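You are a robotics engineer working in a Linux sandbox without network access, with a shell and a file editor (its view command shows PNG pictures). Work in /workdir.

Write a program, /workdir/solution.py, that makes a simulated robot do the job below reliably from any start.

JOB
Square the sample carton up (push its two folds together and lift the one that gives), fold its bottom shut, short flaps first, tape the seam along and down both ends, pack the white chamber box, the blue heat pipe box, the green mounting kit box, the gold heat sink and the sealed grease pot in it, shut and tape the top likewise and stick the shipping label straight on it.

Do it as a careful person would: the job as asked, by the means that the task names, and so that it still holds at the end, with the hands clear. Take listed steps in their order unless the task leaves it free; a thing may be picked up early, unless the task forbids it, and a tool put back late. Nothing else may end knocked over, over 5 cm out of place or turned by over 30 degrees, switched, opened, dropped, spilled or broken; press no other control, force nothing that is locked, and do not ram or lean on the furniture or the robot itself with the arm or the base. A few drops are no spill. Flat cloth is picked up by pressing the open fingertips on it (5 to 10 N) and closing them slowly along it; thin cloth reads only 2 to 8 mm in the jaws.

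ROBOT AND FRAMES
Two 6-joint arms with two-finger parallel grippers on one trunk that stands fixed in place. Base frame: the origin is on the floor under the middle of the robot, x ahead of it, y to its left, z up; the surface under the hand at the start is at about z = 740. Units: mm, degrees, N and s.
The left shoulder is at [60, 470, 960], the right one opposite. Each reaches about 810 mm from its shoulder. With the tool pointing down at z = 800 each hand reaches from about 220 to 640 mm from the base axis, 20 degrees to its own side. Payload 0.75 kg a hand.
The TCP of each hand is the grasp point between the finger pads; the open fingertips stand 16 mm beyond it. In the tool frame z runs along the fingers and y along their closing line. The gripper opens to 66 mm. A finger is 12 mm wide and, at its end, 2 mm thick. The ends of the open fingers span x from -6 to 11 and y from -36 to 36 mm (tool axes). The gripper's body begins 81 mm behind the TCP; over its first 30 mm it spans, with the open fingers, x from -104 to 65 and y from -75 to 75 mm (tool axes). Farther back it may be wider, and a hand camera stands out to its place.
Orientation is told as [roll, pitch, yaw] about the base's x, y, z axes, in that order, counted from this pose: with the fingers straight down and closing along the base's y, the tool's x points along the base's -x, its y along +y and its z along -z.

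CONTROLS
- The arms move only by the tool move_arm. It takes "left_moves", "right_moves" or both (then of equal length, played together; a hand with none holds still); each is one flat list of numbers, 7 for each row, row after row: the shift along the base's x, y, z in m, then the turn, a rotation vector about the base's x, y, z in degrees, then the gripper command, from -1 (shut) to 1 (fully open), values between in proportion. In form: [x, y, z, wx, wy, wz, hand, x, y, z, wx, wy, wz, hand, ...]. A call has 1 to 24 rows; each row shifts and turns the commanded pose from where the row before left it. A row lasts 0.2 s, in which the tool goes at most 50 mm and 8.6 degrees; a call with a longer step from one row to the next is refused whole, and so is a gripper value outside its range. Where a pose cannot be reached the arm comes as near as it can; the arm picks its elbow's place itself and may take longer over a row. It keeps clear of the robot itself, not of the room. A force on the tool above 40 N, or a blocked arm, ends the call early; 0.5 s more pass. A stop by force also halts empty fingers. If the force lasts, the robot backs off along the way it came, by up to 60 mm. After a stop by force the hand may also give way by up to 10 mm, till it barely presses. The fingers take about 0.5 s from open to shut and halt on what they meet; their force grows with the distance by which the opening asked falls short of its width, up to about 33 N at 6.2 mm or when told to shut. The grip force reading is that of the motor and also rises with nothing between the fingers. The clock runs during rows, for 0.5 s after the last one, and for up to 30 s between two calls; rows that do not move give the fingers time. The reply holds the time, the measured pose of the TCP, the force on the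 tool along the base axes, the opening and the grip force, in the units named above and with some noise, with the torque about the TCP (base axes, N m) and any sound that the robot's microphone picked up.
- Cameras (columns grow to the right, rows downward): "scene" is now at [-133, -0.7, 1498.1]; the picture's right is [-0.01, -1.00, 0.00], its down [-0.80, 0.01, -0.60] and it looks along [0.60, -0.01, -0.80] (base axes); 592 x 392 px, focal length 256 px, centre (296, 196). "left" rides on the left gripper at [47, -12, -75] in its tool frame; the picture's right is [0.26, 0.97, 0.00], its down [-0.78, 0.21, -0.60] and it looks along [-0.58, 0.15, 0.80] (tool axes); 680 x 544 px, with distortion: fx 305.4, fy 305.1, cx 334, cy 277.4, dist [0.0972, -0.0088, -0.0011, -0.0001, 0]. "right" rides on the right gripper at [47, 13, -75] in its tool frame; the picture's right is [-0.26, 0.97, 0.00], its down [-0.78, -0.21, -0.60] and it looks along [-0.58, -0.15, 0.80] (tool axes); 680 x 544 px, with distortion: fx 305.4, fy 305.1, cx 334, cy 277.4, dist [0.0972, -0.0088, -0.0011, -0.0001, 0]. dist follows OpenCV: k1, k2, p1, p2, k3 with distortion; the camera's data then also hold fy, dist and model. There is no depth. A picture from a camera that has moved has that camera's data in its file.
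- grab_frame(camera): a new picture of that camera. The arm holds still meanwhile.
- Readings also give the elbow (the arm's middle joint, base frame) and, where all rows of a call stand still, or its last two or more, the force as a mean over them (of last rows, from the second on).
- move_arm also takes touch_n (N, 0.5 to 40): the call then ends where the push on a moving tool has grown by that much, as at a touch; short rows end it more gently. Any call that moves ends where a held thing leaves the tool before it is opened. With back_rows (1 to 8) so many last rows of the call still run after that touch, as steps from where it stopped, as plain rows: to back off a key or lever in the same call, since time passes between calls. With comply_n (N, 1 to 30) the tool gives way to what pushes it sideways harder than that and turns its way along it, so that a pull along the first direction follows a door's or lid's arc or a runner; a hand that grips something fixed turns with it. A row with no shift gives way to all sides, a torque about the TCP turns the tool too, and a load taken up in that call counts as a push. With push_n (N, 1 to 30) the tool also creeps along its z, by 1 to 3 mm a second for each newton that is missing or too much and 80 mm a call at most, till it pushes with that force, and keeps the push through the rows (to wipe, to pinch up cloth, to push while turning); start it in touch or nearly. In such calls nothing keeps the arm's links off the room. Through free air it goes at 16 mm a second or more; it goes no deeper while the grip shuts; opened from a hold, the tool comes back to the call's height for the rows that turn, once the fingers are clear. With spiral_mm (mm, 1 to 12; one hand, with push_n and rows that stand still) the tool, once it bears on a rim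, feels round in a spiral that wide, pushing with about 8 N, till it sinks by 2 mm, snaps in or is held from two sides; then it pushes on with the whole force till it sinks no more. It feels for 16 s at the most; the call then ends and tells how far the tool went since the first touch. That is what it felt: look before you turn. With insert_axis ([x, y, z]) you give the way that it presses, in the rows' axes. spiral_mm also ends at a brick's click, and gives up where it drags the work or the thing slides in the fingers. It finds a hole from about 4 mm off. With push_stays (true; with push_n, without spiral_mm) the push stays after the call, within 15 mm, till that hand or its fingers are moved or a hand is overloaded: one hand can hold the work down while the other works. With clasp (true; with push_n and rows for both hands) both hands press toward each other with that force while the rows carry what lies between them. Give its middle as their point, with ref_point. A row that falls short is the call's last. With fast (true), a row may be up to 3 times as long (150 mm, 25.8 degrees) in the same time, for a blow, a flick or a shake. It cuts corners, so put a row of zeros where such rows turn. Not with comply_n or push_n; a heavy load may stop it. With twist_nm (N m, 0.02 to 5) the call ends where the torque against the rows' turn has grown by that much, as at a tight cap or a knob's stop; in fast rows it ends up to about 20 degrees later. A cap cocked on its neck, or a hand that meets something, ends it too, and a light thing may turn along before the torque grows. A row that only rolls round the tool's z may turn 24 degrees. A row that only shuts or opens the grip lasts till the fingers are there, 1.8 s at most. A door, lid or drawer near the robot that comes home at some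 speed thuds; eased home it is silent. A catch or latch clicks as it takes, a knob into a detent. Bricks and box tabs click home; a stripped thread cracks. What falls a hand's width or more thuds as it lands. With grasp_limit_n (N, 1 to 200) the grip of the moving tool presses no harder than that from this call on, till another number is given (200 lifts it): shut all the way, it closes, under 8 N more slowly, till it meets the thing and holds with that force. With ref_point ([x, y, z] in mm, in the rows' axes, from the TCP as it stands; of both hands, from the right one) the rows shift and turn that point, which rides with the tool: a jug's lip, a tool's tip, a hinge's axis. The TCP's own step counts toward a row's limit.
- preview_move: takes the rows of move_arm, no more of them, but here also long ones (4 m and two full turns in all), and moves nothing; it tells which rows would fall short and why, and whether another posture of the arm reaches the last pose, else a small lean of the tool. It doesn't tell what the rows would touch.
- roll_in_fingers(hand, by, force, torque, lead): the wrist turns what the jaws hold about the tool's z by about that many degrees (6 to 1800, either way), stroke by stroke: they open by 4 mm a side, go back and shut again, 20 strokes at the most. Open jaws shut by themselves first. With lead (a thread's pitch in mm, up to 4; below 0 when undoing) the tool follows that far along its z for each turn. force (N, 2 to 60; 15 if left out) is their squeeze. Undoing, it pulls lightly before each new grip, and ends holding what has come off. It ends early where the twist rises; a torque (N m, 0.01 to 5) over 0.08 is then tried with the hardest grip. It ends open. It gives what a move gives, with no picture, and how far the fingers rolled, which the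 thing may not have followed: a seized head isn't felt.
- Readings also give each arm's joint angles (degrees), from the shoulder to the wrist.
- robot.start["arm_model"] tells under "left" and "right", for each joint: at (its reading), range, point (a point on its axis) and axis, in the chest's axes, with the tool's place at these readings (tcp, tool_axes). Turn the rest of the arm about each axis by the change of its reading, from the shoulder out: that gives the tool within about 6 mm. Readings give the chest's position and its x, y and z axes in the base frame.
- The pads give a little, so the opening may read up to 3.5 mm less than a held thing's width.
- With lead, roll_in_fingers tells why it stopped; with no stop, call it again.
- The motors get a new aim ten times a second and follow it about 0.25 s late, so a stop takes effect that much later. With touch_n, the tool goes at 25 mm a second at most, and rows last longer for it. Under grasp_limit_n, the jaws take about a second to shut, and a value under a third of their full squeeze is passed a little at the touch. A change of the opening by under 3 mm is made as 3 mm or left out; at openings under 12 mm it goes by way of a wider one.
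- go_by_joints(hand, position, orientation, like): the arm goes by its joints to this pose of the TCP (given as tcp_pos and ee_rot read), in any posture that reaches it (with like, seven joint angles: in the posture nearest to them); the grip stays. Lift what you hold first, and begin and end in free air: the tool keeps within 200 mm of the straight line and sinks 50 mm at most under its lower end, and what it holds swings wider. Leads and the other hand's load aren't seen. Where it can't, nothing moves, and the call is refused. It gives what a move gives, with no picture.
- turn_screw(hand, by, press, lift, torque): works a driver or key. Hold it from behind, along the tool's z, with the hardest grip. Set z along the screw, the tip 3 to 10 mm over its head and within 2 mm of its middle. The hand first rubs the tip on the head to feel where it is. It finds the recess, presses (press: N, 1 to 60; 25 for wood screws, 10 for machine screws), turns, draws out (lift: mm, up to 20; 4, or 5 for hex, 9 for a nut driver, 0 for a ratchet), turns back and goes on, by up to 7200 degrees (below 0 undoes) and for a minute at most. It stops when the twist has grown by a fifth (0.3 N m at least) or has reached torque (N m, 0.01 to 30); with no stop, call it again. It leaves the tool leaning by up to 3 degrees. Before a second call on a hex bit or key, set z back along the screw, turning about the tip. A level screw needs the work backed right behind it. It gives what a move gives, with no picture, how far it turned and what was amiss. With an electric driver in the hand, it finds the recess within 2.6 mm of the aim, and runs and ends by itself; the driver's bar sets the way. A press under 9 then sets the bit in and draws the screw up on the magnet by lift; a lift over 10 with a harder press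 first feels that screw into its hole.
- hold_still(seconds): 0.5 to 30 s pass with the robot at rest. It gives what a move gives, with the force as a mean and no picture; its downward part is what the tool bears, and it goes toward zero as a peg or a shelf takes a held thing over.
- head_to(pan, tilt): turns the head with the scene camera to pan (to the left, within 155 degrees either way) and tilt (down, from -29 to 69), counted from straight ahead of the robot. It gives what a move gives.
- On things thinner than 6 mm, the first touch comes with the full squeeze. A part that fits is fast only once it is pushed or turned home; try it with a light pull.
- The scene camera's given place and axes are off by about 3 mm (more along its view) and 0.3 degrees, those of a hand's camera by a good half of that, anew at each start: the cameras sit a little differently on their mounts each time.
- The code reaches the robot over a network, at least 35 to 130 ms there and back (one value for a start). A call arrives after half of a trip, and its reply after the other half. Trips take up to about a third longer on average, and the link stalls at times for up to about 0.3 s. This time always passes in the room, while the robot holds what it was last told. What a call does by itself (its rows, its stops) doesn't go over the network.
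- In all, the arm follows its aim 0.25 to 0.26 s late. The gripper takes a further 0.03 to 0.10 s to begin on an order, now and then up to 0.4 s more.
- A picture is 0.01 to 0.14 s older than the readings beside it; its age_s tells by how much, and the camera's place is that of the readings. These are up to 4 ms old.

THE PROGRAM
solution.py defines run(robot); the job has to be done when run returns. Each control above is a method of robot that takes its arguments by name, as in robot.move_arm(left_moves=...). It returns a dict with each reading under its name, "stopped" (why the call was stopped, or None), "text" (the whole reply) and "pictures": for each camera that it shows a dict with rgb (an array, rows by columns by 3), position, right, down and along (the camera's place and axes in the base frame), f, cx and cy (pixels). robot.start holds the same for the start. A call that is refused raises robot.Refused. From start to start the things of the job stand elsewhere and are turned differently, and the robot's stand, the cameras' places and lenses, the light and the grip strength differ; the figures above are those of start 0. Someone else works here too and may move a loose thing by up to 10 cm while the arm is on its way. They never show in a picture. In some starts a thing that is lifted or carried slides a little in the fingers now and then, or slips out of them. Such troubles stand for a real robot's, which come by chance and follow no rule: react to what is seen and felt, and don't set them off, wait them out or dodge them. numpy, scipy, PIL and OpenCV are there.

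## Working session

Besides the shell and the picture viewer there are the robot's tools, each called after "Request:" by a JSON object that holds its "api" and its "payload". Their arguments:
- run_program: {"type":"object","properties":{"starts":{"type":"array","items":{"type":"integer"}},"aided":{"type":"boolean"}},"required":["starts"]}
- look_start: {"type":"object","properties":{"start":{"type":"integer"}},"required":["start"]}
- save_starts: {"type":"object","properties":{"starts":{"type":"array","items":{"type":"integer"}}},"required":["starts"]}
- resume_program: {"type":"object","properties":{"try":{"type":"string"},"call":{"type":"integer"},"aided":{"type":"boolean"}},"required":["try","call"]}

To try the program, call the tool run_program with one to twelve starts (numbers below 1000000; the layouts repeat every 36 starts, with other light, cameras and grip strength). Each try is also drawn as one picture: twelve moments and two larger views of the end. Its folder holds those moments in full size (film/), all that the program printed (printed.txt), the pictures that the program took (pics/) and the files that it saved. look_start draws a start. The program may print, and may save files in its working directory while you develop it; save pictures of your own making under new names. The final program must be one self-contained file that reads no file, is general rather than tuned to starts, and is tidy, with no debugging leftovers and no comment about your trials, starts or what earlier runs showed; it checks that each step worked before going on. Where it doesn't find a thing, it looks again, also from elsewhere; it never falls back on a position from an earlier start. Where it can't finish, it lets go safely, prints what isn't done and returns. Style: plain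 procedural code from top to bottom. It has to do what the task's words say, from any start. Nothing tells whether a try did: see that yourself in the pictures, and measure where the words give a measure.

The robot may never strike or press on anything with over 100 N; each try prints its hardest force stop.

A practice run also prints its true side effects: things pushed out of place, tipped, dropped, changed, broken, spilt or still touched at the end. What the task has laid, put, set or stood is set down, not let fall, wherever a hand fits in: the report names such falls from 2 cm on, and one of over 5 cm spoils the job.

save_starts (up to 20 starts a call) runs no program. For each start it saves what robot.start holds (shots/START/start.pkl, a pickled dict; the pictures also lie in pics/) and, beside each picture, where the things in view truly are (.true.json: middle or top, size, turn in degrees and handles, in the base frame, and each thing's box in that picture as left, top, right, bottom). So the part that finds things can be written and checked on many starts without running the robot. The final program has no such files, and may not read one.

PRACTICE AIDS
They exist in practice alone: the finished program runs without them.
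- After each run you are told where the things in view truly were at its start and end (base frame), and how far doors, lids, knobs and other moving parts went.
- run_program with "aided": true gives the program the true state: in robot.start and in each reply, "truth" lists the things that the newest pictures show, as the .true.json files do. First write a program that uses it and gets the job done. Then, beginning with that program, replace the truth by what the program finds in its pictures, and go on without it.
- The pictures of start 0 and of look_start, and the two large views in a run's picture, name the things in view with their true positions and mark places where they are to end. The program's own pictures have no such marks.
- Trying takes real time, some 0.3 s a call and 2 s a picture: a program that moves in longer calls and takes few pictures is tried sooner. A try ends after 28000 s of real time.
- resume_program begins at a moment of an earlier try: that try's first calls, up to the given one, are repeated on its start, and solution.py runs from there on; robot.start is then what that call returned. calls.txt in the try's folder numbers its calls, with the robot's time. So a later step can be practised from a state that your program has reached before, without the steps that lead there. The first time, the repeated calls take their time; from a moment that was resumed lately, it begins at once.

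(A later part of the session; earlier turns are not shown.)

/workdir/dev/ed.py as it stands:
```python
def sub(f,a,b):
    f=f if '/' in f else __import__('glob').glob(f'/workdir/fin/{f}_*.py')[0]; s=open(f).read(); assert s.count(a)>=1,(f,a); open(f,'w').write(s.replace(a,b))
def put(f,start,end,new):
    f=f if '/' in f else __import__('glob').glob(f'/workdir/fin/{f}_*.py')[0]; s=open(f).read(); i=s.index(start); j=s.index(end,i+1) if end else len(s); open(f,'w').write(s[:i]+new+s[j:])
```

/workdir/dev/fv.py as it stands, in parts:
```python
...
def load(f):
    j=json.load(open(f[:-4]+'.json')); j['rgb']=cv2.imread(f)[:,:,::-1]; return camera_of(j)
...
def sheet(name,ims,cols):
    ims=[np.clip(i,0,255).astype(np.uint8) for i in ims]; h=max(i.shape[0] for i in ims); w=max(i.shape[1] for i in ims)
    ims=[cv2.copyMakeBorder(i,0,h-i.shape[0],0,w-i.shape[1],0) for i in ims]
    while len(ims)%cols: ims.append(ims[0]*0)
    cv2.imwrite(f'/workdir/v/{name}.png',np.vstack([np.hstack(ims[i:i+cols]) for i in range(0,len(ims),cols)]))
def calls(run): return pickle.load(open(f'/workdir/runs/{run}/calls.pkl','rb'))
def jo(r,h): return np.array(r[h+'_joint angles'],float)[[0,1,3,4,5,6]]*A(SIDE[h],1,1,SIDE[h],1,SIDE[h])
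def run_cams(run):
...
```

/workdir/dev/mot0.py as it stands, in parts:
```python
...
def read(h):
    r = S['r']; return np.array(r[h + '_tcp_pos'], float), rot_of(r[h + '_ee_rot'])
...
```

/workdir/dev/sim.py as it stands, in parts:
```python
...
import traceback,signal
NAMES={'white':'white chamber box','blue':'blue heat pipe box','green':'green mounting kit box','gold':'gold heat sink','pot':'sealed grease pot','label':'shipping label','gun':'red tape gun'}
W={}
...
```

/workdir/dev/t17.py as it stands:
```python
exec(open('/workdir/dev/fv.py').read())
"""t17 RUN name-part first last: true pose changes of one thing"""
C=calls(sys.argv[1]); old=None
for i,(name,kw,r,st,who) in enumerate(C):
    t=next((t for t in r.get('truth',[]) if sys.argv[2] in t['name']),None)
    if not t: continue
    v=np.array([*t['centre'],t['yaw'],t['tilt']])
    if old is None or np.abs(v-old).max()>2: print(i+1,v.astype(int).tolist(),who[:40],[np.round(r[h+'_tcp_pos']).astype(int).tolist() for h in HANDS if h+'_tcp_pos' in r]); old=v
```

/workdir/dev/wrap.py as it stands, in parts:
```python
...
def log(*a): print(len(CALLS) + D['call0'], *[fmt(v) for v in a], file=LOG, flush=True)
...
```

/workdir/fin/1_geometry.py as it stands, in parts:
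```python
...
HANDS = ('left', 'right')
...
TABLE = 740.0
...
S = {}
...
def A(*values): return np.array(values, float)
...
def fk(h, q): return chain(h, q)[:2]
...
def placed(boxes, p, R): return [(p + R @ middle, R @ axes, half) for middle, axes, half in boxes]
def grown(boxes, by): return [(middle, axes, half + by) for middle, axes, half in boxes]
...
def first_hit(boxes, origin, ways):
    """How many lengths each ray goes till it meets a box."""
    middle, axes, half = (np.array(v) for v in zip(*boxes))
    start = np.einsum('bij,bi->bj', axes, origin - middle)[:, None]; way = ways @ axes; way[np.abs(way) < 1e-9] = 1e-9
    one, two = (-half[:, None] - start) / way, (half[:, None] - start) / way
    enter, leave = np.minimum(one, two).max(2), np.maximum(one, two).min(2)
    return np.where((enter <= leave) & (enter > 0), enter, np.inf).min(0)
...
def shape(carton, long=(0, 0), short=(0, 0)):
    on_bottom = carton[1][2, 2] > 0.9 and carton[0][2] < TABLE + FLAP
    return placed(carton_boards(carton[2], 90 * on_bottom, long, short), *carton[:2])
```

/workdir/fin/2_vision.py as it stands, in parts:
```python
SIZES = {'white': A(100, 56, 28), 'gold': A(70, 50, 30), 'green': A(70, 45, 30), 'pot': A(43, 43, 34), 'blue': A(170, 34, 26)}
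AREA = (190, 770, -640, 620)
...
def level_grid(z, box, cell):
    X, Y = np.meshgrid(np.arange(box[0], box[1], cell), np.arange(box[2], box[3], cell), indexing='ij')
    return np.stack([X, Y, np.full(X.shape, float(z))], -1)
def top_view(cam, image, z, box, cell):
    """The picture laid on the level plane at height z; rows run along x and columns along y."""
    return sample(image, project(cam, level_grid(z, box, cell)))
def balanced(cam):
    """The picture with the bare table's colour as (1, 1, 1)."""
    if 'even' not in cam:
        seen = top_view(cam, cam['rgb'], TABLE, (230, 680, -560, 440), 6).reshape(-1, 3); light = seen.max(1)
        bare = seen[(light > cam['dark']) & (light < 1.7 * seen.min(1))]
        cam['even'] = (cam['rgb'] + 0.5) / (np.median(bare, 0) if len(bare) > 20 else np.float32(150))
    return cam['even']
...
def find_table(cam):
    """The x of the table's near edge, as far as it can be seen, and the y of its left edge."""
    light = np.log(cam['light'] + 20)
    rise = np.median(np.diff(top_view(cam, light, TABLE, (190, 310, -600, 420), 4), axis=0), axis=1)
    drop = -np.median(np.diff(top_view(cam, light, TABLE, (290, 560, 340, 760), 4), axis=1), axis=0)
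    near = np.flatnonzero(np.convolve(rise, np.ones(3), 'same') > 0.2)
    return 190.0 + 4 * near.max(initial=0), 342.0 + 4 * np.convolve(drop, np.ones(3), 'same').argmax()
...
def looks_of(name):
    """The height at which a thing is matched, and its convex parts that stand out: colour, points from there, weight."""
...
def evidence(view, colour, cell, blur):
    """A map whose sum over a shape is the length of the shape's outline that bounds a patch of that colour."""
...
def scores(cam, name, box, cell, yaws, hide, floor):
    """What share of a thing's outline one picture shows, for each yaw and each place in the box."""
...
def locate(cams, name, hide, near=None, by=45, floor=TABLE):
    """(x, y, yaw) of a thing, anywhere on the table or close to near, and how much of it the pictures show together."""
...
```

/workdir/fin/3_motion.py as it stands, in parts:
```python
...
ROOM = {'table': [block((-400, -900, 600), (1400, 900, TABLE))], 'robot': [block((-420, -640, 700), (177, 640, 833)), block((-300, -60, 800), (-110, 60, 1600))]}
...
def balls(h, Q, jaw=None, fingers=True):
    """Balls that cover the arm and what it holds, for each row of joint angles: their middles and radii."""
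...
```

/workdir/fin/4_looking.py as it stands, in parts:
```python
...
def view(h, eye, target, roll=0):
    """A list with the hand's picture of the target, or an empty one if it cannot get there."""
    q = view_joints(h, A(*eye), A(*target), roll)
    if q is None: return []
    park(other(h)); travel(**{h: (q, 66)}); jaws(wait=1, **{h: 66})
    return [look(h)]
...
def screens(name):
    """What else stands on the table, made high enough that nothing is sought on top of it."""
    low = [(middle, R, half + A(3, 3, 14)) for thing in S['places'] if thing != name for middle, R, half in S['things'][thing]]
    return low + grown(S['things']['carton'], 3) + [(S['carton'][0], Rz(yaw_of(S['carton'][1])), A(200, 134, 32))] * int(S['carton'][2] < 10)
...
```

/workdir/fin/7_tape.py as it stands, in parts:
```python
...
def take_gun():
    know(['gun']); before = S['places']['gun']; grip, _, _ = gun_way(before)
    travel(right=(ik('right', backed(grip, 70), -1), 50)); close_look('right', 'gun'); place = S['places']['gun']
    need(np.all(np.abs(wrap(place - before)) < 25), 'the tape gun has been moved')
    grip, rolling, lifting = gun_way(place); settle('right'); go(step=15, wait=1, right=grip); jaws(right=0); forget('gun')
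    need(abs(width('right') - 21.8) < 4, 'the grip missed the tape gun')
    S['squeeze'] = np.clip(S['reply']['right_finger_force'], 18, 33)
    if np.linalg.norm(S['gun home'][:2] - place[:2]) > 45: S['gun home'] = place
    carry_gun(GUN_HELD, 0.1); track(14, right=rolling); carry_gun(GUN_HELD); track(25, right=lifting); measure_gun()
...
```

```bash
cd /workdir; grep -n white runs/036_start27/log.txt | cut -c1-140; python3 dev/t17.py 036_start27 white | head; python3 - <<'E'
exec(open('/workdir/dev/fv.py').read())
C=calls('036_start27'); idx=[i+1 for i,c in enumerate(C) if c[0]=='grab_frame']; cams=dict(zip(idx,run_cams('036_start27')))
sheet('a',[cv2.resize(cams[i]['rgb'][:,:,::-1],None,fx=0.75,fy=0.75) for i in (234,240)],2)
E
grep -n "def locate" -B32 -A22 fin/2_vision.py | cut -d- -f2- | cut -c1-260
```

```text
8:55 seek white 6 [347 155 120] 0.97 err [2 0 0]
12:58 see white 1 [347 153 120] 0.77 err [2 -2 0]
16:71 put white left -10 [285 395 754] err [-6 3 0] 1 0
57:234 see white 1 [260 397 90] 0.63 err [-19 -1 -1]
58:234 TROUBLE the white thing has been moved @ move_good<pack
59:240 see white 1 [235 407 91] 0.45 err [-44 9 0]
60:240 TROUBLE the white thing has been moved @ move_good<pack
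1 [345, 155, 754, 120, 0] begin<_run_code<_run_module_as_main [[356, 220, 1073], [336, -112, 1039]]
62 [343, 156, 815, 120, 0] move_good<set_aside<clear_table [[344, 150, 831], [314, -372, 1060]]
63 [280, 397, 809, -90, 1] travel<move_good<set_aside [[284, 398, 827], [314, -372, 1060]]
65 [279, 398, 766, -90, 1] set_down<move_good<set_aside [[282, 398, 782], [314, -372, 1060]]
66 [278, 399, 759, -90, 1] set_down<move_good<set_aside [[281, 399, 775], [314, -372, 1060]]
67 [278, 399, 756, -90, 1] land<set_down<move_good [[282, 399, 772], [314, -372, 1060]]
        field, soft, least = np.clip(shares[colour] / (light + 0.1) / 0.25, 0, 1), 0.25, 0.1
        if colour in SIZES: field = cv2.morphologyEx(field, cv2.MORPH_CLOSE, np.ones((2 * int(4 / cell) + 1,) * 2))
    elif colour in ('bright', 'rim'): field, soft, least = np.log(view.min(2) + 0.08), 0.05, 0.2
    else: field, soft, least = np.log(view.min(2) + 0.5) * (1 if colour == 'light' else -1), 0.12, 0
    known = cv2.erode((cv2.medianBlur(light, 3) > least).astype(np.uint8), square)
    slope = np.array(np.gradient(cv2.GaussianBlur(field, (0, 0), blur / cell))) * 2.5 * blur / cell
    slope *= known / np.sqrt((slope ** 2).sum(0) + soft ** 2)
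    return np.hypot(*slope) if colour == 'rim' else -np.gradient(slope[0], axis=0) - np.gradient(slope[1], axis=1)
def scores(cam, name, box, cell, yaws, hide, floor):
    """What share of a thing's outline one picture shows, for each yaw and each place in the box."""
    height, parts = looks_of(name); z = floor + height; eye = cam['p'] - A(box[0] + box[1], box[2] + box[3], 2 * z) / 2
    def seen(points, yaw): return (eye + (points @ Rz(yaw).T - eye) * eye[2] / (eye[2] - points[:, 2:]))[:, :2]
    if eye[2] < 45: return 0
    n = int((max(np.abs(seen(points, yaw)).max() for _, points, _ in parts for yaw in yaws) + 14) / cell)
    size = level_grid(z, box, cell).shape; wide = (box[0] - n * cell, box[0] + (size[0] + n - 0.5) * cell, box[2] - n * cell, box[2] + (size[1] + n - 0.5) * cell)
    view = top_view(cam, balanced(cam), z, wide, cell); coarse = level_grid(z, wide, 3 * cell)
    hidden = (first_hit([*hide, *cam['blind']], cam['p'], coarse.reshape(-1, 3) - cam['p']) < 1).reshape(coarse.shape[:2])
    view[np.kron(hidden, np.ones((3, 3), bool))[:len(view), :view.shape[1]]] = 0
    if not view.any(): return 0
    blur = max(cell, 0.55 * np.linalg.norm(eye) / cam['lens'][0, 0], 1.2)
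    maps = {colour: evidence(view, colour, cell, blur).astype(np.float32) for colour, _, _ in parts}; result = []
    for yaw in yaws:
        score = total = 0
        for colour, points, weight in parts:
            hull = cv2.convexHull((seen(points, yaw)[:, ::-1] / cell + n).astype(np.float32)); length = cv2.arcLength(hull, True)
            fine = np.zeros((4 * (2 * n + 1),) * 2, np.float32); hull = np.round((hull * 4 + 1.5) * 16).astype(np.int32)
            if colour == 'rim': cv2.polylines(fine, [hull], True, 1, shift=4); fine *= 16 * length / fine.sum()
            else: cv2.fillConvexPoly(fine, hull, 1, shift=4)
            mask = cv2.resize(fine, (2 * n + 1,) * 2, interpolation=cv2.INTER_AREA)
            score = score + weight * cv2.matchTemplate(maps[colour], mask, cv2.TM_CCORR); total += weight * length
        result.append(score / total)
    return np.array(result)
191:def locate(cams, name, hide, near=None, by=45, floor=TABLE):
    """(x, y, yaw) of a thing, anywhere on the table or close to near, and how much of it the pictures show together."""
    yaws = {'gun': np.arange(0, 360, 8), 'label': np.arange(-200, -9, 8), 'blue': np.arange(0, 180, 8)}.get(name, np.arange(0, 180, 12))
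    box = AREA if near is None else (near[0] - by, near[0] + by, near[1] - by, near[1] + by)
    for cell, by in ((3 if name in ('pot', 'white') else 4, 20), (2, 5), (1, 0)):
        score = np.zeros((1, 1, 1)) + sum(np.maximum(scores(cam, name, box, cell, yaws, hide, floor) - 0.2, 0) for cam in cams) / 0.8
        k, i, j = np.unravel_index(score.argmax(), score.shape); x, y, yaw = box[0] + i * cell, box[2] + j * cell, yaws[k]
        box = (x - by, x + by + 0.5, y - by, y + by + 0.5)
        if cell == 2: yaws = yaw + np.arange(-7, 8)
        elif name not in SIZES: yaws = yaw + np.arange(-12, 13, 3)
    return A(x, y, yaw), float(score.max())
def gun_in_tool(x):
    """The gun's middle and axes in the tool's frame, from the gripped point's x and z and the gun's pitch and twist."""
    R = Rx(180) @ Ry(x[2]) @ Rz(x[3])
    return -R @ A(x[0], -17, x[1]), R
def find_held_gun(cam, guess, spread):
    """Fits gun_in_tool so that handle and roll fill their red and orange in the hand's picture. Also tells the mean miss."""
    r, g, b = cv2.GaussianBlur(cam['rgb'], (0, 0), 1.5).transpose(2, 0, 1); rows, columns = np.indices(r.shape)
    tail = (rows > 330) & (columns > 290) & (columns < 490); head = (rows < 340) & (columns < 400)
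    def patch(mask):
        if not mask.any(): return mask
        _, labels, stats, _ = cv2.connectedComponentsWithStats(cv2.morphologyEx((mask & (r > 0.5 * np.median(r[mask]))).astype(np.uint8), cv2.MORPH_OPEN, np.ones((9, 9))))
        return labels == 1 + np.append(stats[1:, cv2.CC_STAT_AREA], 0).argmax()
```

View /workdir/v/a.png

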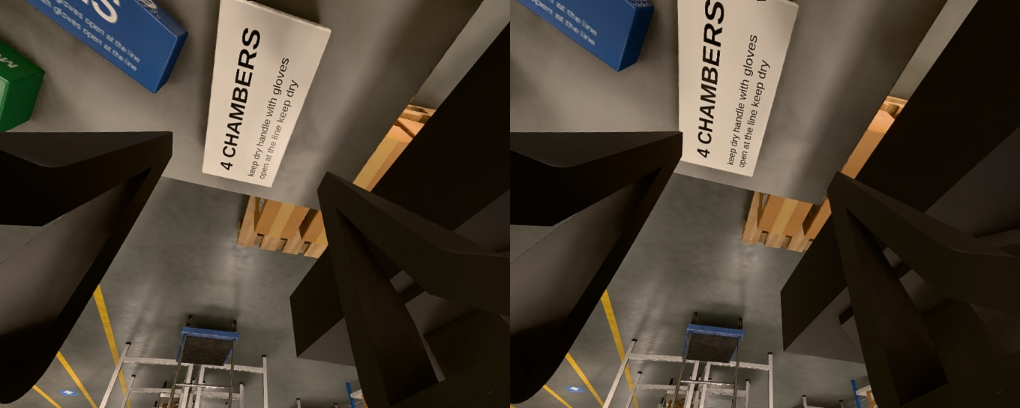

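```bash
cd /workdir; grep -n "def looks_of" -A24 fin/2_vision.py | cut -d- -f2- | cut -c1-250; cat > dev/t30.py <<'E'
exec(open('/workdir/dev/fv.py').read())
C=calls('036_start27'); idx=[i+1 for i,c in enumerate(C) if c[0]=='grab_frame']; cams=dict(zip(idx,run_cams('036_start27')))
S.update(pickle.load(open('runs/036_start27/ck_pack.pkl','rb'))[0]); cam=cams[234]; cam['blind']=[]; print(S['places'], S['near edge'], S['left edge'])
for hide in (screens('white'),ROOM['robot'][:1]):
    print(locate([cam],'white',hide,A(285,395,90),36), locate([cam],'white',hide,A(279,398,90),4))
ims=[]
for hide in (screens('white'),):
    wide=(180,380,300,500); z=768; view=top_view(cam,balanced(cam),z,wide,1); g=level_grid(z,wide,1); h=(first_hit(hide,cam['p'],g.reshape(-1,3)-cam['p'])<1).reshape(g.shape[:2]); v=view.copy(); v[h]*=0.3
    ims+=[cv2.resize(v[:,:,::-1]/v.max()*255,None,fx=2,fy=2)]+[cv2.resize(np.repeat(128+300*evidence(view,c,1,1.2)[:,:,None],3,2),None,fx=2,fy=2) for c,_,_ in looks_of('white')[1]]
sheet('a',ims,3)
E
python3 dev/t30.py
```

```text
143:def looks_of(name):
    """The height at which a thing is matched, and its convex parts that stand out: colour, points from there, weight."""
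    if name == 'label': return 75, [('light', corners(A(38, 57, 0)), 1), ('shade', corners(A(60, 59, 37), (0, 26, -38)), 0.4)]
    if name == 'stuck label': return 0, [('bright', corners(A(38, 57, 0)), 1)]
    if name == 'gun':
        roll = np.vstack([ring(33, 8, z, 54) for z in (-23, 25)])
        return 29, [('red', corners(A(64, 9.5, 14), (-89, -17, 0)), 1), ('red', ring(33, 8, 27, 35), 0.6), ('warm', roll, 0.5)]
    size = SIZES[name]
    if name == 'pot': return size[2], [('bright', corners(A(15.5, 9.5, 0)), 1), ('rim', ring(0, 0, 0, 21.5), 0.5)]
    if name == 'white': return size[2], [('bright', corners(size * A(0.5, 0.5, 0)), 1)]
    return size[2], [(name, corners(size / 2, (0, 0, -size[2] / 2)), 1)]
def evidence(view, colour, cell, blur):
    """A map whose sum over a shape is the length of the shape's outline that bounds a patch of that colour."""
    r, g, b = view.transpose(2, 0, 1); light = view.max(2); square = np.ones((2 * int(1 + blur / cell) + 1,) * 2)
    shares = {'blue': b - np.maximum(r, g), 'green': g - np.maximum(r, b), 'gold': np.minimum(r, 1.5 * g) - 1.6 * b, 'red': r - 1.25 * np.maximum(g, b), 'warm': r - 1.2 * b}
    if colour in shares:
        field, soft, least = np.clip(shares[colour] / (light + 0.1) / 0.25, 0, 1), 0.25, 0.1
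        if colour in SIZES: field = cv2.morphologyEx(field, cv2.MORPH_CLOSE, np.ones((2 * int(4 / cell) + 1,) * 2))
    elif colour in ('bright', 'rim'): field, soft, least = np.log(view.min(2) + 0.08), 0.05, 0.2
    else: field, soft, least = np.log(view.min(2) + 0.5) * (1 if colour == 'light' else -1), 0.12, 0
    known = cv2.erode((cv2.medianBlur(light, 3) > least).astype(np.uint8), square)
    slope = np.array(np.gradient(cv2.GaussianBlur(field, (0, 0), blur / cell))) * 2.5 * blur / cell
    slope *= known / np.sqrt((slope ** 2).sum(0) + soft ** 2)
    return np.hypot(*slope) if colour == 'rim' else -np.gradient(slope[0], axis=0) - np.gradient(slope[1], axis=1)
def scores(cam, name, box, cell, yaws, hide, floor):
{'label': array([ 633., -421.,  -63.]), 'blue': array([414., 353., 157.]), 'gold': array([555., 280.,  27.]), 'pot': array([268., 294.,  31.]), 'white': array([285., 395.,  90.]), 'green': array([460., 420., 150.]), 'gun': array([ 377., -477.,   12.])} 230.0 482.0
(array([260., 408.,  90.]), 0.6120174527168274) (array([283., 397.,  90.]), 0.8794409036636353)
(array([260., 408.,  90.]), 0.6120174527168274) (array([283., 397.,  90.]), 0.8794409036636353)
```

View /workdir/v/a.png

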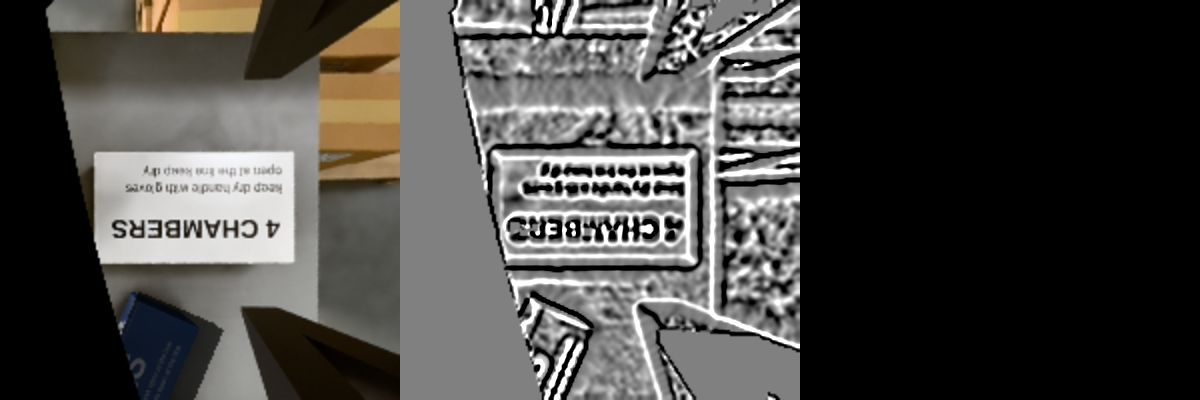

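```bash
cd /workdir; cp fin/2_vision.py /tmp/2_old.py; python3 - <<'E'
exec(open('dev/ed.py').read())
put('2','def locate','def gun_in_tool','''def locate(cams, name, hide, near=None, by=45, floor=TABLE):
    """(x, y, yaw) of a thing, anywhere on the table or close to near, and how much of it the pictures show together."""
    def around(place, by): return place[0] - by, place[0] + by + 0.5, place[1] - by, place[1] + by + 0.5
    def peaks(box, cell, yaws, count=1):
        score = np.zeros((1, 1, 1)) + sum(np.maximum(scores(cam, name, box, cell, yaws, hide, floor) - 0.2, 0) for cam in cams) / 0.8; found = []
        for _ in range(count):
            k, i, j = np.unravel_index(score.argmax(), score.shape); found.append((A(box[0] + i * cell, box[2] + j * cell, yaws[k]), float(score.max())))
            score[:, max(i - 4, 0):i + 5, max(j - 4, 0):j + 5] = 0
        return [peak for peak in found if peak[1] >= 0.6 * found[0][1]]
    def refined(place):
        place, _ = peaks(around(place, 10), 2, yaws)[0] if name in SIZES else peaks(around(place, 20), 2, place[2] + np.arange(-12, 13, 3))[0]
        return peaks(around(place, 5), 1, place[2] + np.arange(-7, 8))[0]
    yaws = {'gun': np.arange(0, 360, 8), 'label': np.arange(-200, -9, 8), 'blue': np.arange(0, 180, 8)}.get(name, np.arange(0, 180, 12))
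    rough = peaks(AREA if near is None else around(near, by), 3 if name in ('pot', 'white') else 4, yaws, 3 if name in SIZES else 1)
    return max((refined(place) for place, _ in rough), key=lambda fit: fit[1])
''')
E
cat > dev/t31.py <<'E'
exec(open('/workdir/dev/fv.py').read())
new=locate; src=open('/tmp/2_old.py').read(); exec(src[src.index('def locate'):src.index('def gun_in_tool')]); old=locate
FULL = {'white': 'white chamber box', 'blue': 'blue heat pipe box', 'green': 'green mounting kit box', 'gold': 'gold heat sink', 'pot': 'sealed grease pot'}
rng=np.random.default_rng(0); n=0; tt=[0,0]; E=[]
for run in sorted(r for r in os.listdir('runs') if r[:3] in sys.argv[1].split(','))[int(sys.argv[2])::2]:
    if not os.path.exists(f'runs/{run}/calls.pkl'): continue
    C=calls(run); idx=[i+1 for i,c in enumerate(C) if c[0]=='grab_frame']; cams=dict(zip(idx,run_cams(run)))
    for l in open(f'runs/{run}/log.txt'):
        w=l.split()
        if len(w)<3 or w[1]!='see' or w[2] not in FULL or int(w[0]) not in cams or 'close_look' not in C[int(w[0])-1][4]: continue
        cam=cams[int(w[0])]; t=cam['truth'].get(FULL[w[2]])
        if not t: continue
        h=cam['name']; finger = [(A(2.5, 33 + y, z), A(x, y + 1, half)) for x, y, z, half in ((8, 4, 6, 11), (10, 8, -18, 13), (14, 13, -46, 15), (18, 18, -72, 11))]
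        cam['blind'] = placed([(middle * A(1, side, 1), np.eye(3), half) for middle, half in finger for side in (-1, 1)], *fk(h, cam['q']+cam['state']['offset'][h]))
        near=A(*t['centre'][:2],0)+rng.normal(size=3)*5; r=[]
        for k,f in enumerate((old,new)):
            t0=time.time(); p,s=f([cam],w[2],ROOM['robot'][:1],near,36); tt[k]+=time.time()-t0; r.append((np.linalg.norm(p[:2]-t['centre'][:2]),s))
        n+=1
        if max(r[0][0],r[1][0])>9: print(run,w[0],w[2],np.round(r,2).tolist())
print(n,tt)
E
python3 dev/t31.py 036,034,030 0 > /tmp/a.txt & python3 dev/t31.py 036,034,030 1 > /tmp/b.txt; wait; cat /tmp/a.txt /tmp/b.txt
```

```text
030_start0 72 white [[87.82, 0.0], [73.68, 0.0]]
030_start3 206 white [[9.76, 0.87], [9.76, 0.87]]
036_start0 78 white [[91.18, 0.0], [77.2, 0.0]]
036_start10 249 white [[4.02, 0.63], [21.91, 0.65]]
036_start17 338 blue [[10.25, 0.61], [10.25, 0.61]]
036_start27 234 white [[19.67, 0.61], [4.35, 0.89]]
036_start27 240 white [[27.87, 0.36], [10.11, 0.56]]
84 [3.9908764362335205, 6.136588096618652]
034_start1 355 blue [[11.12, 0.28], [11.12, 0.28]]
034_start9 349 blue [[13.69, 0.6], [13.69, 0.6]]
036_start14 103 gold [[10.4, 0.21], [10.4, 0.21]]
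96 [4.490537405014038, 6.40273118019104]
```

```bash
cd /workdir; python3 - <<'E'
exec(open('dev/ed.py').read())
sub('2',"if name == 'white': return size[2], [('bright', corners","if name == 'white': return size[2], [('white', corners")
sub('2',"""        if colour in SIZES: field = cv2.morphologyEx(field, cv2.MORPH_CLOSE, np.ones((2 * int(4 / cell) + 1,) * 2))
    elif colour in ('bright', 'rim'):""","""    elif colour in ('white', 'bright', 'rim'):""")
sub('2',"""    known = cv2.erode((cv2.medianBlur(light""","""    if colour in SIZES: field = cv2.morphologyEx(field, cv2.MORPH_CLOSE, np.ones((2 * int((3 if colour == 'white' else 4) / cell) + 1,) * 2))
    known = cv2.erode((cv2.medianBlur(light""")
s=open('dev/t31.py').read()
s=s.replace("new=locate; src=open('/tmp/2_old.py').read(); exec(src[src.index('def locate'):src.index('def gun_in_tool')]); old=locate","new=locate; O={}; exec(open('fin/1_geometry.py').read()+open('/tmp/2_old.py').read(),O); old=O['locate']")
s=s.replace("w[2] not in FULL or","w[2]!='white' or").replace("if max(r[0][0],r[1][0])>9: print(run,w[0],w[2],np.round(r,2).tolist())","print(run[1:3]+run[9:],*np.round(r,1 ).ravel().tolist(),end=' | ')")
open('dev/t31.py','w').write(s)
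E
python3 dev/t31.py 036,034,030,027 0 > /tmp/a.txt & python3 dev/t31.py 036,034,030,027 1 > /tmp/b.txt; wait; cat /tmp/a.txt /tmp/b.txt; ls dev | tr '\n' ' '
```

```text
270 6.4 1.0 6.4 1.0 | 300 87.8 0.0 73.7 0.0 | 300 5.6 1.0 5.6 0.9 | 302 3.3 1.0 3.3 1.0 | 303 6.4 1.0 6.4 1.0 | 303 6.3 1.0 6.3 1.0 | 303 9.1 0.9 9.1 0.8 | 305 2.3 1.0 2.3 1.0 | 308 2.2 1.0 2.2 1.0 | 340 5.8 0.9 5.8 0.9 | 340 7.0 0.9 7.0 0.8 | 3426 1.9 0.9 1.9 0.9 | 3426 1.7 0.9 1.7 0.9 | 360 86.0 0.0 72.0 0.0 | 360 5.4 1.0 6.4 0.9 | 360 6.6 0.8 6.6 0.8 | 3610 6.2 0.9 6.2 0.9 | 3610 3.2 0.6 4.2 0.7 | 3617 4.1 1.0 4.1 1.0 | 3617 8.1 1.0 8.1 1.0 | 3627 2.6 0.8 3.4 0.8 | 3627 3.5 0.9 3.5 0.9 | 3627 27.8 0.4 12.2 0.6 | 367 3.4 0.9 3.4 0.9 | 367 3.7 0.9 3.7 0.9 | 367 3.3 1.0 3.3 1.0 | 26 [1.1566662788391113, 1.4492688179016113]
273 6.6 1.0 6.6 1.0 | 279 3.5 0.9 3.5 0.9 | 301 4.9 0.9 4.9 0.9 | 301 6.1 0.7 6.1 0.7 | 3015 4.3 0.8 4.3 0.8 | 3022 1.4 0.9 1.4 0.9 | 3022 1.1 0.8 1.1 0.8 | 304 7.3 0.7 7.3 0.7 | 304 6.7 1.0 6.5 1.0 | 304 7.6 1.0 7.6 1.0 | 306 2.3 0.9 2.3 0.9 | 309 4.8 1.0 4.8 1.0 | 341 5.2 1.0 5.2 1.0 | 341 3.3 1.0 3.3 1.0 | 3422 1.7 1.0 1.7 1.0 | 3422 1.5 0.8 1.5 0.8 | 349 4.0 1.0 4.0 1.0 | 349 4.1 0.9 4.0 0.9 | 361 5.6 1.0 5.6 1.0 | 3612 4.5 1.0 4.5 1.0 | 3614 3.1 1.0 3.1 1.0 | 3614 1.4 1.0 1.4 1.0 | 3620 3.4 1.0 3.4 1.0 | 3620 3.1 1.0 3.1 1.0 | 3631 4.1 0.8 4.1 0.8 | 368 2.7 1.0 2.7 1.0 | 26 [1.2337322235107422, 1.2349257469177246]
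all.sh build.sh cal.pkl calfit.py calmod.py devx.py dog.py dry.py dv.py e1.py e10.py e11.py e12.py e13.py e14.py e2.py e3.py e4.py e5.py e6.py e7.py e8.py e9.py ed.py fd.py fv.py g1.py gl.py gunlog.py guns.json kin.py lb.py lib0.py mk.sh mont.py mot.py mot0.py nav.py pk.py sim.py sl.py sq.py strip.py sum.sh t.py t10.py t11.py t12.py t13.py t14.py t15.py t16.py t17.py t18.py t19.py t2.py t20.py t21.py t22.py t22b.py t23.py t24.py t25.py t26.py t27.py t28.py t29.py t3.py t30.py t31.py t4.py t5.py t6.py t7.py t8.py t9.py tp.py tv.py vis.py wrap.py x1.py xb.sh 
```

```bash
cd /workdir; cat > dev/t32.py <<'E'
exec(open('/workdir/dev/fv.py').read())
new=locate; O={}; exec(open('fin/1_geometry.py').read()+open('/tmp/2_old.py').read(),O); old=O['locate']
for run in sorted(r for r in os.listdir('runs') if r[:3] in sys.argv[1].split(','))[int(sys.argv[2])::2]:
    C=calls(run); idx=[i+1 for i,c in enumerate(C) if c[0]=='grab_frame']; cams=dict(zip(idx,run_cams(run)))
    ids=[i for i in idx if 'view<seek' in C[i-1][4]][:5]; ids=[max(i for i in idx if i<ids[0])]+ids; cs=[cams[i] for i in ids]
    for cam in cs:
        h=cam['name']; cam['blind']=grown(ROOM['robot'][:1],6)
        if h!='scene':
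            finger = [(A(2.5, 33 + y, z), A(x, y + 1, half)) for x, y, z, half in ((8, 4, 6, 11), (10, 8, -18, 13), (14, 13, -46, 15), (18, 18, -72, 11))]
            cam['blind'] += placed([(middle * A(1, side, 1), np.eye(3), half) for middle, half in finger for side in (-1, 1)], *fk(h, cam['q']+cam['state']['offset'][h]))
    T={k:v for c in cs for k,v in c['truth'].items()}; t=A(*T['white chamber box']['centre'][:2],0); c=cs[0]['state']['carton']
    S.update(pickle.load(open(f'runs/{run}/ck_clear_table.pkl','rb'))[0]); S['places'].pop('gold'); S['places'].pop('pot'); hide=screens('white'); r=[]
    for f in (old,new):
        p,s=f(cs,'white',hide); r+=[np.linalg.norm(p[:2]-t[:2]),s]; r+=[f(cs[:1],'white',hide,t,12)[1]]
    print(run[1:3]+run[9:],*np.round(r,2).tolist())
E
python3 dev/t32.py 036,034,030 0 > /tmp/a.txt & python3 dev/t32.py 036,034,030 1 > /tmp/b.txt; wait; paste /tmp/a.txt /tmp/b.txt
```

```text
300 471.94 0.82 0.57 4.0 1.12 0.54	301 640.14 0.82 0.6 3.16 1.28 0.6
3013 8.06 1.27 0.38 614.58 1.3 0.39	3015 5.1 1.49 0.57 5.0 1.43 0.53
302 485.54 0.95 0.98 486.21 1.01 0.97	3022 2.83 2.72 0.96 2.83 2.72 0.96
303 5.1 1.73 0.95 6.08 1.74 0.95	304 242.26 0.72 0.97 526.04 1.1 0.97
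305 2.24 3.28 0.95 2.24 3.23 0.95	306 1.0 1.83 0.97 1.0 1.83 0.96
308 1.41 2.02 0.97 1.41 2.01 0.97	309 4.12 0.97 0.97 4.12 0.98 0.98
340 471.94 0.82 0.59 4.0 1.12 0.54	341 639.41 0.83 0.6 3.16 1.28 0.6
3413 7.07 1.25 0.4 613.82 1.3 0.39	3422 2.83 2.73 0.96 2.83 2.72 0.96
3426 1.41 1.42 0.44 1.41 1.41 0.44	349 4.12 0.98 0.98 4.12 0.98 0.98
360 470.62 0.8 0.57 4.0 1.1 0.54	361 640.14 0.82 0.61 3.16 1.29 0.6
3610 5.0 1.38 0.9 5.0 1.38 0.89	3612 612.55 0.85 0.97 613.28 0.95 0.97
3613 7.07 1.26 0.39 613.82 1.28 0.39	3614 1.0 1.35 0.96 1.0 1.34 0.96
3617 4.47 1.5 0.86 4.47 1.51 0.86	3620 2.0 1.51 0.96 3.0 1.5 0.96
3627 428.04 0.88 0.97 2.0 0.97 0.97	3631 3.16 1.82 0.97 3.16 1.81 0.97
367 3.61 1.93 0.96 3.61 1.92 0.96	368 2.24 2.03 0.97 2.24 2.03 0.97
```

```bash
cd /workdir; python3 - <<'E'
s=open('dev/t32.py').read()
s=s.replace("hide=screens('white'); r=[]","hide=screens('white'); r=[]\n    for cam in cs:\n        cam['blind']+=[(cam['p'] + (middle - cam['p']) / 3, R, (half + 4) / 3) for middle, R, half in S['things']['leaflet']]\n        for h in HANDS:\n            if h!=cam['name']: m,ra=balls(h,jo(cam['reply'],h)+S['offset'][h]); cam['blind'] += [(a, np.eye(3), np.full(3, 0.9 * b)) for a, b in zip(m[0], ra)]")
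s=s.replace("*np.round(r,2).tolist())","*np.round(r,2).tolist(),p[:2] if r[3]>20 else '')")
open('dev/t32.py','w').write(s)
E
python3 dev/t32.py 036,034,030 0 > /tmp/a.txt & python3 dev/t32.py 036,034,030 1 > /tmp/b.txt; wait; paste /tmp/a.txt /tmp/b.txt
```

```text
300 637.86 1.01 0.57 4.0 1.12 0.54 	301 3.0 1.28 0.6 3.16 1.28 0.6 
3013 8.06 1.27 0.38 8.06 1.27 0.39 	3015 5.1 1.49 0.57 5.0 1.43 0.53 
302 5.0 0.98 0.98 5.0 0.97 0.97 	3022 2.83 2.72 0.96 2.83 2.72 0.96 
303 5.1 1.73 0.95 6.08 1.74 0.95 	304 242.26 0.72 0.97 5.0 0.97 0.97 
305 2.24 3.28 0.95 2.24 3.23 0.95 	306 1.0 1.83 0.97 1.0 1.83 0.96 
308 1.41 2.02 0.97 1.41 2.01 0.97 	309 4.12 0.97 0.97 4.12 0.98 0.98 
340 4.0 1.14 0.59 4.0 1.12 0.54 	341 3.16 1.29 0.6 3.16 1.28 0.6 
3413 7.07 1.25 0.4 8.06 1.25 0.39 	3422 2.83 2.73 0.96 2.83 2.72 0.96 
3426 1.41 1.42 0.44 1.41 1.41 0.44 	349 4.12 0.98 0.98 4.12 0.98 0.98 
360 638.17 1.02 0.57 4.0 1.1 0.54 	361 3.0 1.29 0.61 3.16 1.29 0.6 
3610 5.0 1.38 0.9 5.0 1.38 0.89 	3612 311.79 0.79 0.97 4.0 0.97 0.97 
3613 7.07 1.26 0.39 7.07 1.25 0.39 	3614 1.0 1.35 0.96 1.0 1.34 0.96 
3617 4.47 1.5 0.86 4.47 1.51 0.86 	3620 2.0 1.51 0.96 3.0 1.5 0.96 
3627 2.0 0.97 0.97 2.0 0.97 0.97 	3631 3.16 1.82 0.97 3.16 1.81 0.97 
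367 3.61 1.93 0.96 3.61 1.92 0.96 	368 2.24 2.03 0.97 2.24 2.03 0.97 
```

```bash
cd /workdir; for s in 0 7 10 14 17 20; do echo "#$s"; sed -n '/== shut_top/,$p' runs/036_start$s/log.txt | grep -E "carton|STOP|label" | cut -c1-130; python3 - $s <<'E'
import sys,pickle
C=pickle.load(open(f'runs/036_start{sys.argv[1]}/calls.pkl','rb')); T={}
for c in C:
    for t in c[2].get('truth',[]): T[t['name']]=t
print([(n[:5],t['centre'],t['tilt']) for n,t in T.items() if n.split()[0] in('white','blue','green','gold','sealed','shipping')])
E
done
```

```text
#0
344 carton [335 14 -25 89] [-46 -48] 0.97 err [-4 3 1] 0 [-46 -45 -0 0]
357 carton [338 16 -21 89] [49 48] 0.96 err [-3 2 1] 0 [51 50 87 88]
358 carton [338 16 -21 89] [48 48] 0.82 err [-3 2 1] 0 [51 50 87 88]
376 STOP stopped in row 2 (right hand): the force on the tool passed its limit at 40 roll<roll_until<up_far_end
416 STOP stopped in row 1 (right hand): the force on the tool passed its limit at 57 jaws<put_gun<tape_seam
422 carton [342 14 -21 90] [90 90] 0.93 err [-2 2 1] 0 [88 88 90 90]
431 carton [342 14 -21 90] [90 90] 0.94 err [-2 2 1] 0 [88 88 90 90]
448 STOP stopped in row 2 (right hand): the force on the tool passed its limit at 40 roll<roll_until<up_far_end
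491 STOP stopped in row 1 (right hand): the force on the tool passed its limit at 56 jaws<put_gun<tape_seam
497 carton [347 11 -21 90] [90 90] 0.94 err [-2 1 1] 1 [88 88 90 90]
501 == stick_label 1002 cpu 55
503 carton [348 11 -21 90] [90 90] 0.94 err [-2 2 1] 1 [88 88 90 90]
507 see label 1 [603 -420 -76] 0.72 err [-2 4 1]
507 label plan [333 -27 845] 69 [37 43 98 -75 74 6] [31 29 114 105 73 117]
533 see stuck label 2 [340 -28 68] 1.93 err [-4 1 0]
[('white', [295.0, 11.0, 761.0], 0), ('blue ', [342.0, 5.0, 789.0], 1), ('green', [397.0, 35.0, 762.0], 1), ('gold ', [370.0, -34.0, 762.0], 1), ('seale', [324.0, 86.0, 764.0], 0), ('shipp', [344.0, -29.0, 847.0], 2)]
#7
335 carton [340 12 -24 91] [-43 -48] 0.99 err [-5 0 1] 0 [-44 -46 -0.2 0.1]
348 carton [342 13 -20 91] [49 49] 0.98 err [-6 1 1] -1 [52 51 89 89]
349 carton [342 13 -20 90] [49 48] 0.81 err [-6 1 1] -1 [52 51 89 89]
365 STOP stopped in row 2 (right hand): the force on the tool passed its limit at 40 roll<roll_until<up_far_end
410 STOP stopped in row 1 (right hand): the force on the tool passed its limit at 55 jaws<put_gun<tape_seam
416 carton [345 11 -19 91] [88 90] 0.99 err [-3 0 1] -0 [88 88 90 90]
420 == stick_label 800 cpu 51
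422 carton [345 11 -19 91] [88 90] 0.98 err [-3 0 1] -0 [88 88 90 90]
426 see label 1 [596 -308 -118] 0.74 err [-3 -5 0]
426 label plan [331 -28 845] 71 [46 51 74 -61 79 22] [33 45 67 66 98 147]
451 see stuck label 2 [330 -25 71] 1.95 err [-4 -4 0]
[('white', [300.0, 2.0, 761.0], 0), ('blue ', [340.0, 4.0, 789.0], 1), ('green', [396.0, 44.0, 762.0], 0), ('gold ', [369.0, -34.0, 762.0], 1), ('seale', [327.0, 81.0, 764.0], 0), ('shipp', [334.0, -21.0, 847.0], 2)]
#10
327 carton [336 11 -24 91] [-44 -48] 0.99 err [-6 -1 1] -0 [-44 -46 -0.1 0.1]
340 carton [337 12 -20 90] [48 49] 0.97 err [-6 0 1] -0 [51 51 88 88]
341 carton [337 12 -20 90] [48 49] 0.77 err [-6 0 1] -0 [51 51 88 88]
389 carton [340 9 -20 91] [88 90] 0.97 err [-4 -1 1] -0 [90 90 90 90]
398 carton [340 9 -20 91] [88 90] 0.97 err [-4 -1 1] -0 [90 90 90 90]
444 carton [344 4 -20 91] [88 90] 0.95 err [-4 -1 1] 0 [90 90 90 90]
448 == stick_label 918 cpu 53
450 carton [344 4 -20 91] [88 90] 0.96 err [-4 -1 1] 0 [90 90 90 90]
454 see label 1 [569 -335 -91] 0.73 err [-6 -2 0]
454 label plan [330 -35 845] 70 [51 48 99 -82 82 -132] [28 38 93 83 86 -47]
480 see stuck label 2 [333 -45 73] 1.96 err [-6 -1 0]
[('white', [295.0, -1.0, 761.0], 0), ('blue ', [345.0, -14.0, 789.0], 1), ('green', [396.0, 38.0, 762.0], 0), ('gold ', [371.0, -48.0, 762.0], 1), ('seale', [325.0, 78.0, 764.0], 0), ('shipp', [339.0, -44.0, 845.0], 0)]
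#14
417 carton [353 8 -24 91] [-46 -47] 0.97 err [0 3 1] 1 [-46 -45 -0 0]
430 carton [356 11 -21 91] [49 48] 0.98 err [-1 3 1] 0 [52 50 89 89]
431 carton [356 11 -21 91] [49 48] 0.8 err [-1 3 1] 0 [52 50 89 89]
486 carton [359 8 -20 91] [88 90] 1 err [1 3 1] 1 [90 90 90 90]
490 == stick_label 932 cpu 55
492 carton [360 8 -20 91] [88 90] 1 err [1 3 1] 1 [90 90 90 90]
496 see label 1 [595 -336 -86] 0.73 err [7 4 1]
496 label plan [345 -30 845] 70 [47 47 102 -89 78 -131] [28 40 89 83 86 -45]
522 see stuck label 2 [338 -36 67] 1.95 err [0 0 1]
[('white', [307.0, 3.0, 761.0], 0), ('blue ', [349.0, 1.0, 789.0], 1), ('green', [407.0, 36.0, 762.0], 0), ('gold ', [377.0, -40.0, 762.0], 1), ('seale', [337.0, 78.0, 764.0], 0), ('shipp', [338.0, -36.0, 845.0], 0)]
#17
352 carton [343 13 -25 92] [-47 -48] 0.86 err [-2 2 1] 0 [-46 -46 -0 0]
365 carton [344 14 -22 91] [48 49] 0.98 err [-2 2 1] -1 [52 50 89 89]
366 carton [344 15 -22 91] [48 49] 0.81 err [-2 2 1] -1 [52 50 89 89]
420 carton [347 12 -22 92] [88 90] 1 err [-1 2 1] -1 [90 90 90 90]
424 == stick_label 830 cpu 48
426 carton [347 12 -22 92] [88 90] 1 err [0 2 1] -1 [90 90 90 90]
430 see label 1 [618 -256 -104] 0.73 err [-2 -3 0]
430 label plan [332 -26 845] -112 [42 39 119 -128 62 -105] [79 27 81 -55 77 -158]
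455 see stuck label 2 [331 -32 66] 1.95 err [0 -3 -1]
[('white', [296.0, 7.0, 761.0], 0), ('blue ', [336.0, 6.0, 789.0], 1), ('green', [395.0, 37.0, 762.0], 1), ('gold ', [365.0, -33.0, 762.0], 1), ('seale', [324.0, 83.0, 764.0], 0), ('shipp', [331.0, -29.0, 845.0], 0)]
#20
315 carton [334 16 -24 91] [-43 -48] 0.98 err [-5 3 1] 1 [-44 -46 -0.1 0.1]
328 carton [336 16 -20 91] [48 50] 0.97 err [-5 4 1] -0 [51 50 89 89]
329 carton [336 16 -20 91] [48 49] 0.82 err [-5 4 1] -0 [51 50 89 89]
384 carton [338 14 -20 91] [88 90] 0.99 err [-4 3 1] -0 [90 90 90 90]
393 carton [338 14 -20 91] [88 90] 0.99 err [-4 3 1] -0 [90 90 90 90]
410 STOP stopped in row 2 (right hand): the force on the tool passed its limit at 40 roll<roll_until<up_far_end
455 carton [342 11 -20 91] [88 90] 0.99 err [-4 2 1] 1 [90 90 90 90]
459 == stick_label 926 cpu 51
461 carton [342 11 -20 91] [88 90] 1 err [-4 2 1] 1 [90 90 90 90]
465 see label 1 [660 -348 -101] 0.62 err [-3 2 0]
465 label plan [328 -28 845] 70 [41 61 64 -75 84 -158] [29 38 93 84 85 -47]
491 see stuck label 2 [330 -32 70] 1.96 err [-3 0 0]
[('white', [292.0, 8.0, 761.0], 0), ('blue ', [335.0, 1.0, 789.0], 1), ('green', [394.0, 38.0, 762.0], 0), ('gold ', [365.0, -37.0, 762.0], 1), ('seale', [320.0, 83.0, 764.0], 0), ('shipp', [333.0, -32.0, 845.0], 0)]
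```

```bash
cd /workdir; cat > dev/t33.py <<'E'
exec(open('/workdir/dev/fv.py').read())
for pat in sys.argv[1:]:
  for run in sorted(glob.glob(f'/workdir/runs/{pat}'),key=lambda s:int(s.split('t')[-1])):
    C=calls(run.split('/')[-1])
    for i,(name,kw,r,st,who) in enumerate(C):
        if who.startswith('jaws<put_gun') and not C[i-1][4].startswith('jaws'):
            b=C[i-1][2]; s=C[i-1][3]; g=lambda r:{t['name']:t for t in r.get('truth',[])}.get('red tape gun',{})
            print(run[-7:],i+1,np.round(s['gun held']),'before',np.round(b['right_force']),b['right_width'],'lag',np.round(fk('right',jo(b,'right')+s['offset']['right'])[0]-fk('right',s['goal']['right'])[0]),g(b).get('centre'),g(b).get('tilt'),'after',np.round(r['right_force']),g(r).get('centre'),g(r).get('tilt'),'STOP' if r['stopped'] else '')
E
python3 dev/t33.py '036_start*' | sed 's/\.0//g; s/\. / /g; s/\.\]/]/g; s/  */ /g' | cut -c1-170
```

```text
_start0 224 [-57 -10 -8 -1] before [ 2 -1 3] 19.2 lag [-0 1 -1] [379, -481, 777] 8 after [-4 14 22] [379, -477, 769] 0 
_start0 416 [-57 -9 -8 -1] before [-3 -6 32] 22 lag [ 1 -4 -1] [376, -484, 774] 7 after [ 2 -0 -1] [379, -476, 770] 1 STOP
_start0 491 [-58 -10 -8 -1] before [-3 -8 32] 21.9 lag [ 3 -4 1] [377, -485, 774] 7 after [ 4 -2 -1] [377, -484, 769] 0 STOP
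_start1 251 [-54 -7 -2 -1] before [ 1 -4 14] 21.8 lag [ 0 -1 0] [373, -425, 772] 6 after [ 1 -2 8] [373, -428, 769] 0 
_start1 309 [-51 -5 -7 -1] before [ 3 -1 1] 22 lag [-0 -0 -1] [372, -425, 771] 3 after [-1 1 4] [371, -425, 769] 0 
_start7 232 [-55 -7 -7 -1] before [ 2 -1 2] 19.1 lag [-2 -0 -0] [383, -428, 777] 5 after [ 4 3 12] [379, -427, 769] 0 
_start7 410 [-55 -6 -7 -1] before [-4 -6 25] 19.1 lag [ 1 -3 -4] [385, -431, 775] 4 after [ 1 0 -2] [385, -426, 769] 0 STOP
start10 217 [-54 -5 -6 1] before [ 4 -1 4] 21.8 lag [-1 0 -0] [379, -481, 774] 7 after [ 1 7 17] [379, -480, 769] 0 
start10 384 [-52 -5 -3 1] before [ 3 -1 2] 19.2 lag [-0 1 -2] [389, -481, 778] 8 after [ 0 11 19] [389, -480, 769] 0 
start10 439 [-53 -6 -6 1] before [ 2 -1 3] 19.2 lag [-2 -1 -1] [382, -484, 778] 8 after [ 1 10 15] [379, -485, 769] 0 
start12 246 [-46 -12 4 -8] before [-6 -2 34] 23.1 lag [ 3 -2 14] [416, -526, 774] 8 after [ 1 -3 12] [417, -526, 769] 0 
start12 288 [-53 -7 2 0] before [ 0 -1 2] 21.8 lag [-1 1 0] [417, -525, 775] 10 after [ 1 1 15] [418, -529, 769] 0 
start13 192 [-56 -3 -8 -0] before [-8 -5 10] 22 lag [ 2 -0 1] [378, -326, 770] 2 after [-4 -1 3] [378, -326, 769] 0 
start13 262 [-53 -4 -9 -1] before [-4 -2 2] 22 lag [ 1 1 -1] [374, -325, 769] 0 after [-3 -0 4] [374, -325, 769] 0 
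start14 252 [-55 -8 -8 -1] before [ 5 -2 11] 21.8 lag [-0 -0 0] [369, -477, 773] 7 after [ 4 2 18] [369, -480, 769] 0 
start14 309 [-56 -10 -7 -1] before [ 4 -2 4] 19.2 lag [0 0 0] [375, -478, 779] 9 after [ 5 4 18] [371, -476, 769] 0 
start14 481 [-57 -9 -7 -1] before [ 3 -3 13] 21.8 lag [-1 1 2] [369, -476, 774] 8 after [ 3 -2 15] [370, -476, 769] 0 
start17 243 [-54 -5 -3 0] before [ 1 -2 7] 22.1 lag [-1 -0 0] [374, -378, 770] 2 after [-0 -2 8] [374, -379, 769] 0 
start17 415 [-56 -7 -9 -1] before [-0 0 2] 19.2 lag [-2 2 -0] [380, -377, 777] 3 after [ 2 -1 4] [380, -379, 769] 0 
start20 210 [-55 -11 -1 -2] before [ 4 -3 6] 19.2 lag [-1 -2 -2] [380, -481, 778] 9 after [ 2 7 24] [379, -479, 769] 0 
start20 379 [-51 -7 -5 -0] before [ 5 -1 3] 19.2 lag [-2 1 -1] [377, -479, 778] 9 after [ 4 9 21] [377, -477, 769] 0 
start20 450 [-56 -10 -5 -2] before [ 2 -6 19] 19.2 lag [ 1 -1 -3] [381, -480, 777] 9 after [-7 10 31] [380, -477, 769] 0 
start27 201 [-57 -9 -7 -2] before [ 4 -2 2] 19 lag [-0 1 -1] [380, -476, 778] 8 after [-2 12 22] [374, -471, 769] 0 
start31 199 [-61 -13 -8 -2] before [0 0 3] 18.7 lag [ 0 -0 -3] [430, -431, 777] 5 after [-1 9 17] [429, -432, 769] 0 
start31 384 [-61 -16 -2 -2] before [ 3 -2 2] 18.9 lag [-0 1 -1] [428, -431, 778] 5 after [ 2 3 12] [424, -427, 769] 0 
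start31 438 [-59 -13 -8 -1] before [ 3 -1 2] 19.4 lag [ 1 0 -1] [428, -430, 776] 4 after [ 4 2 10] [425, -428, 769] 0 
```

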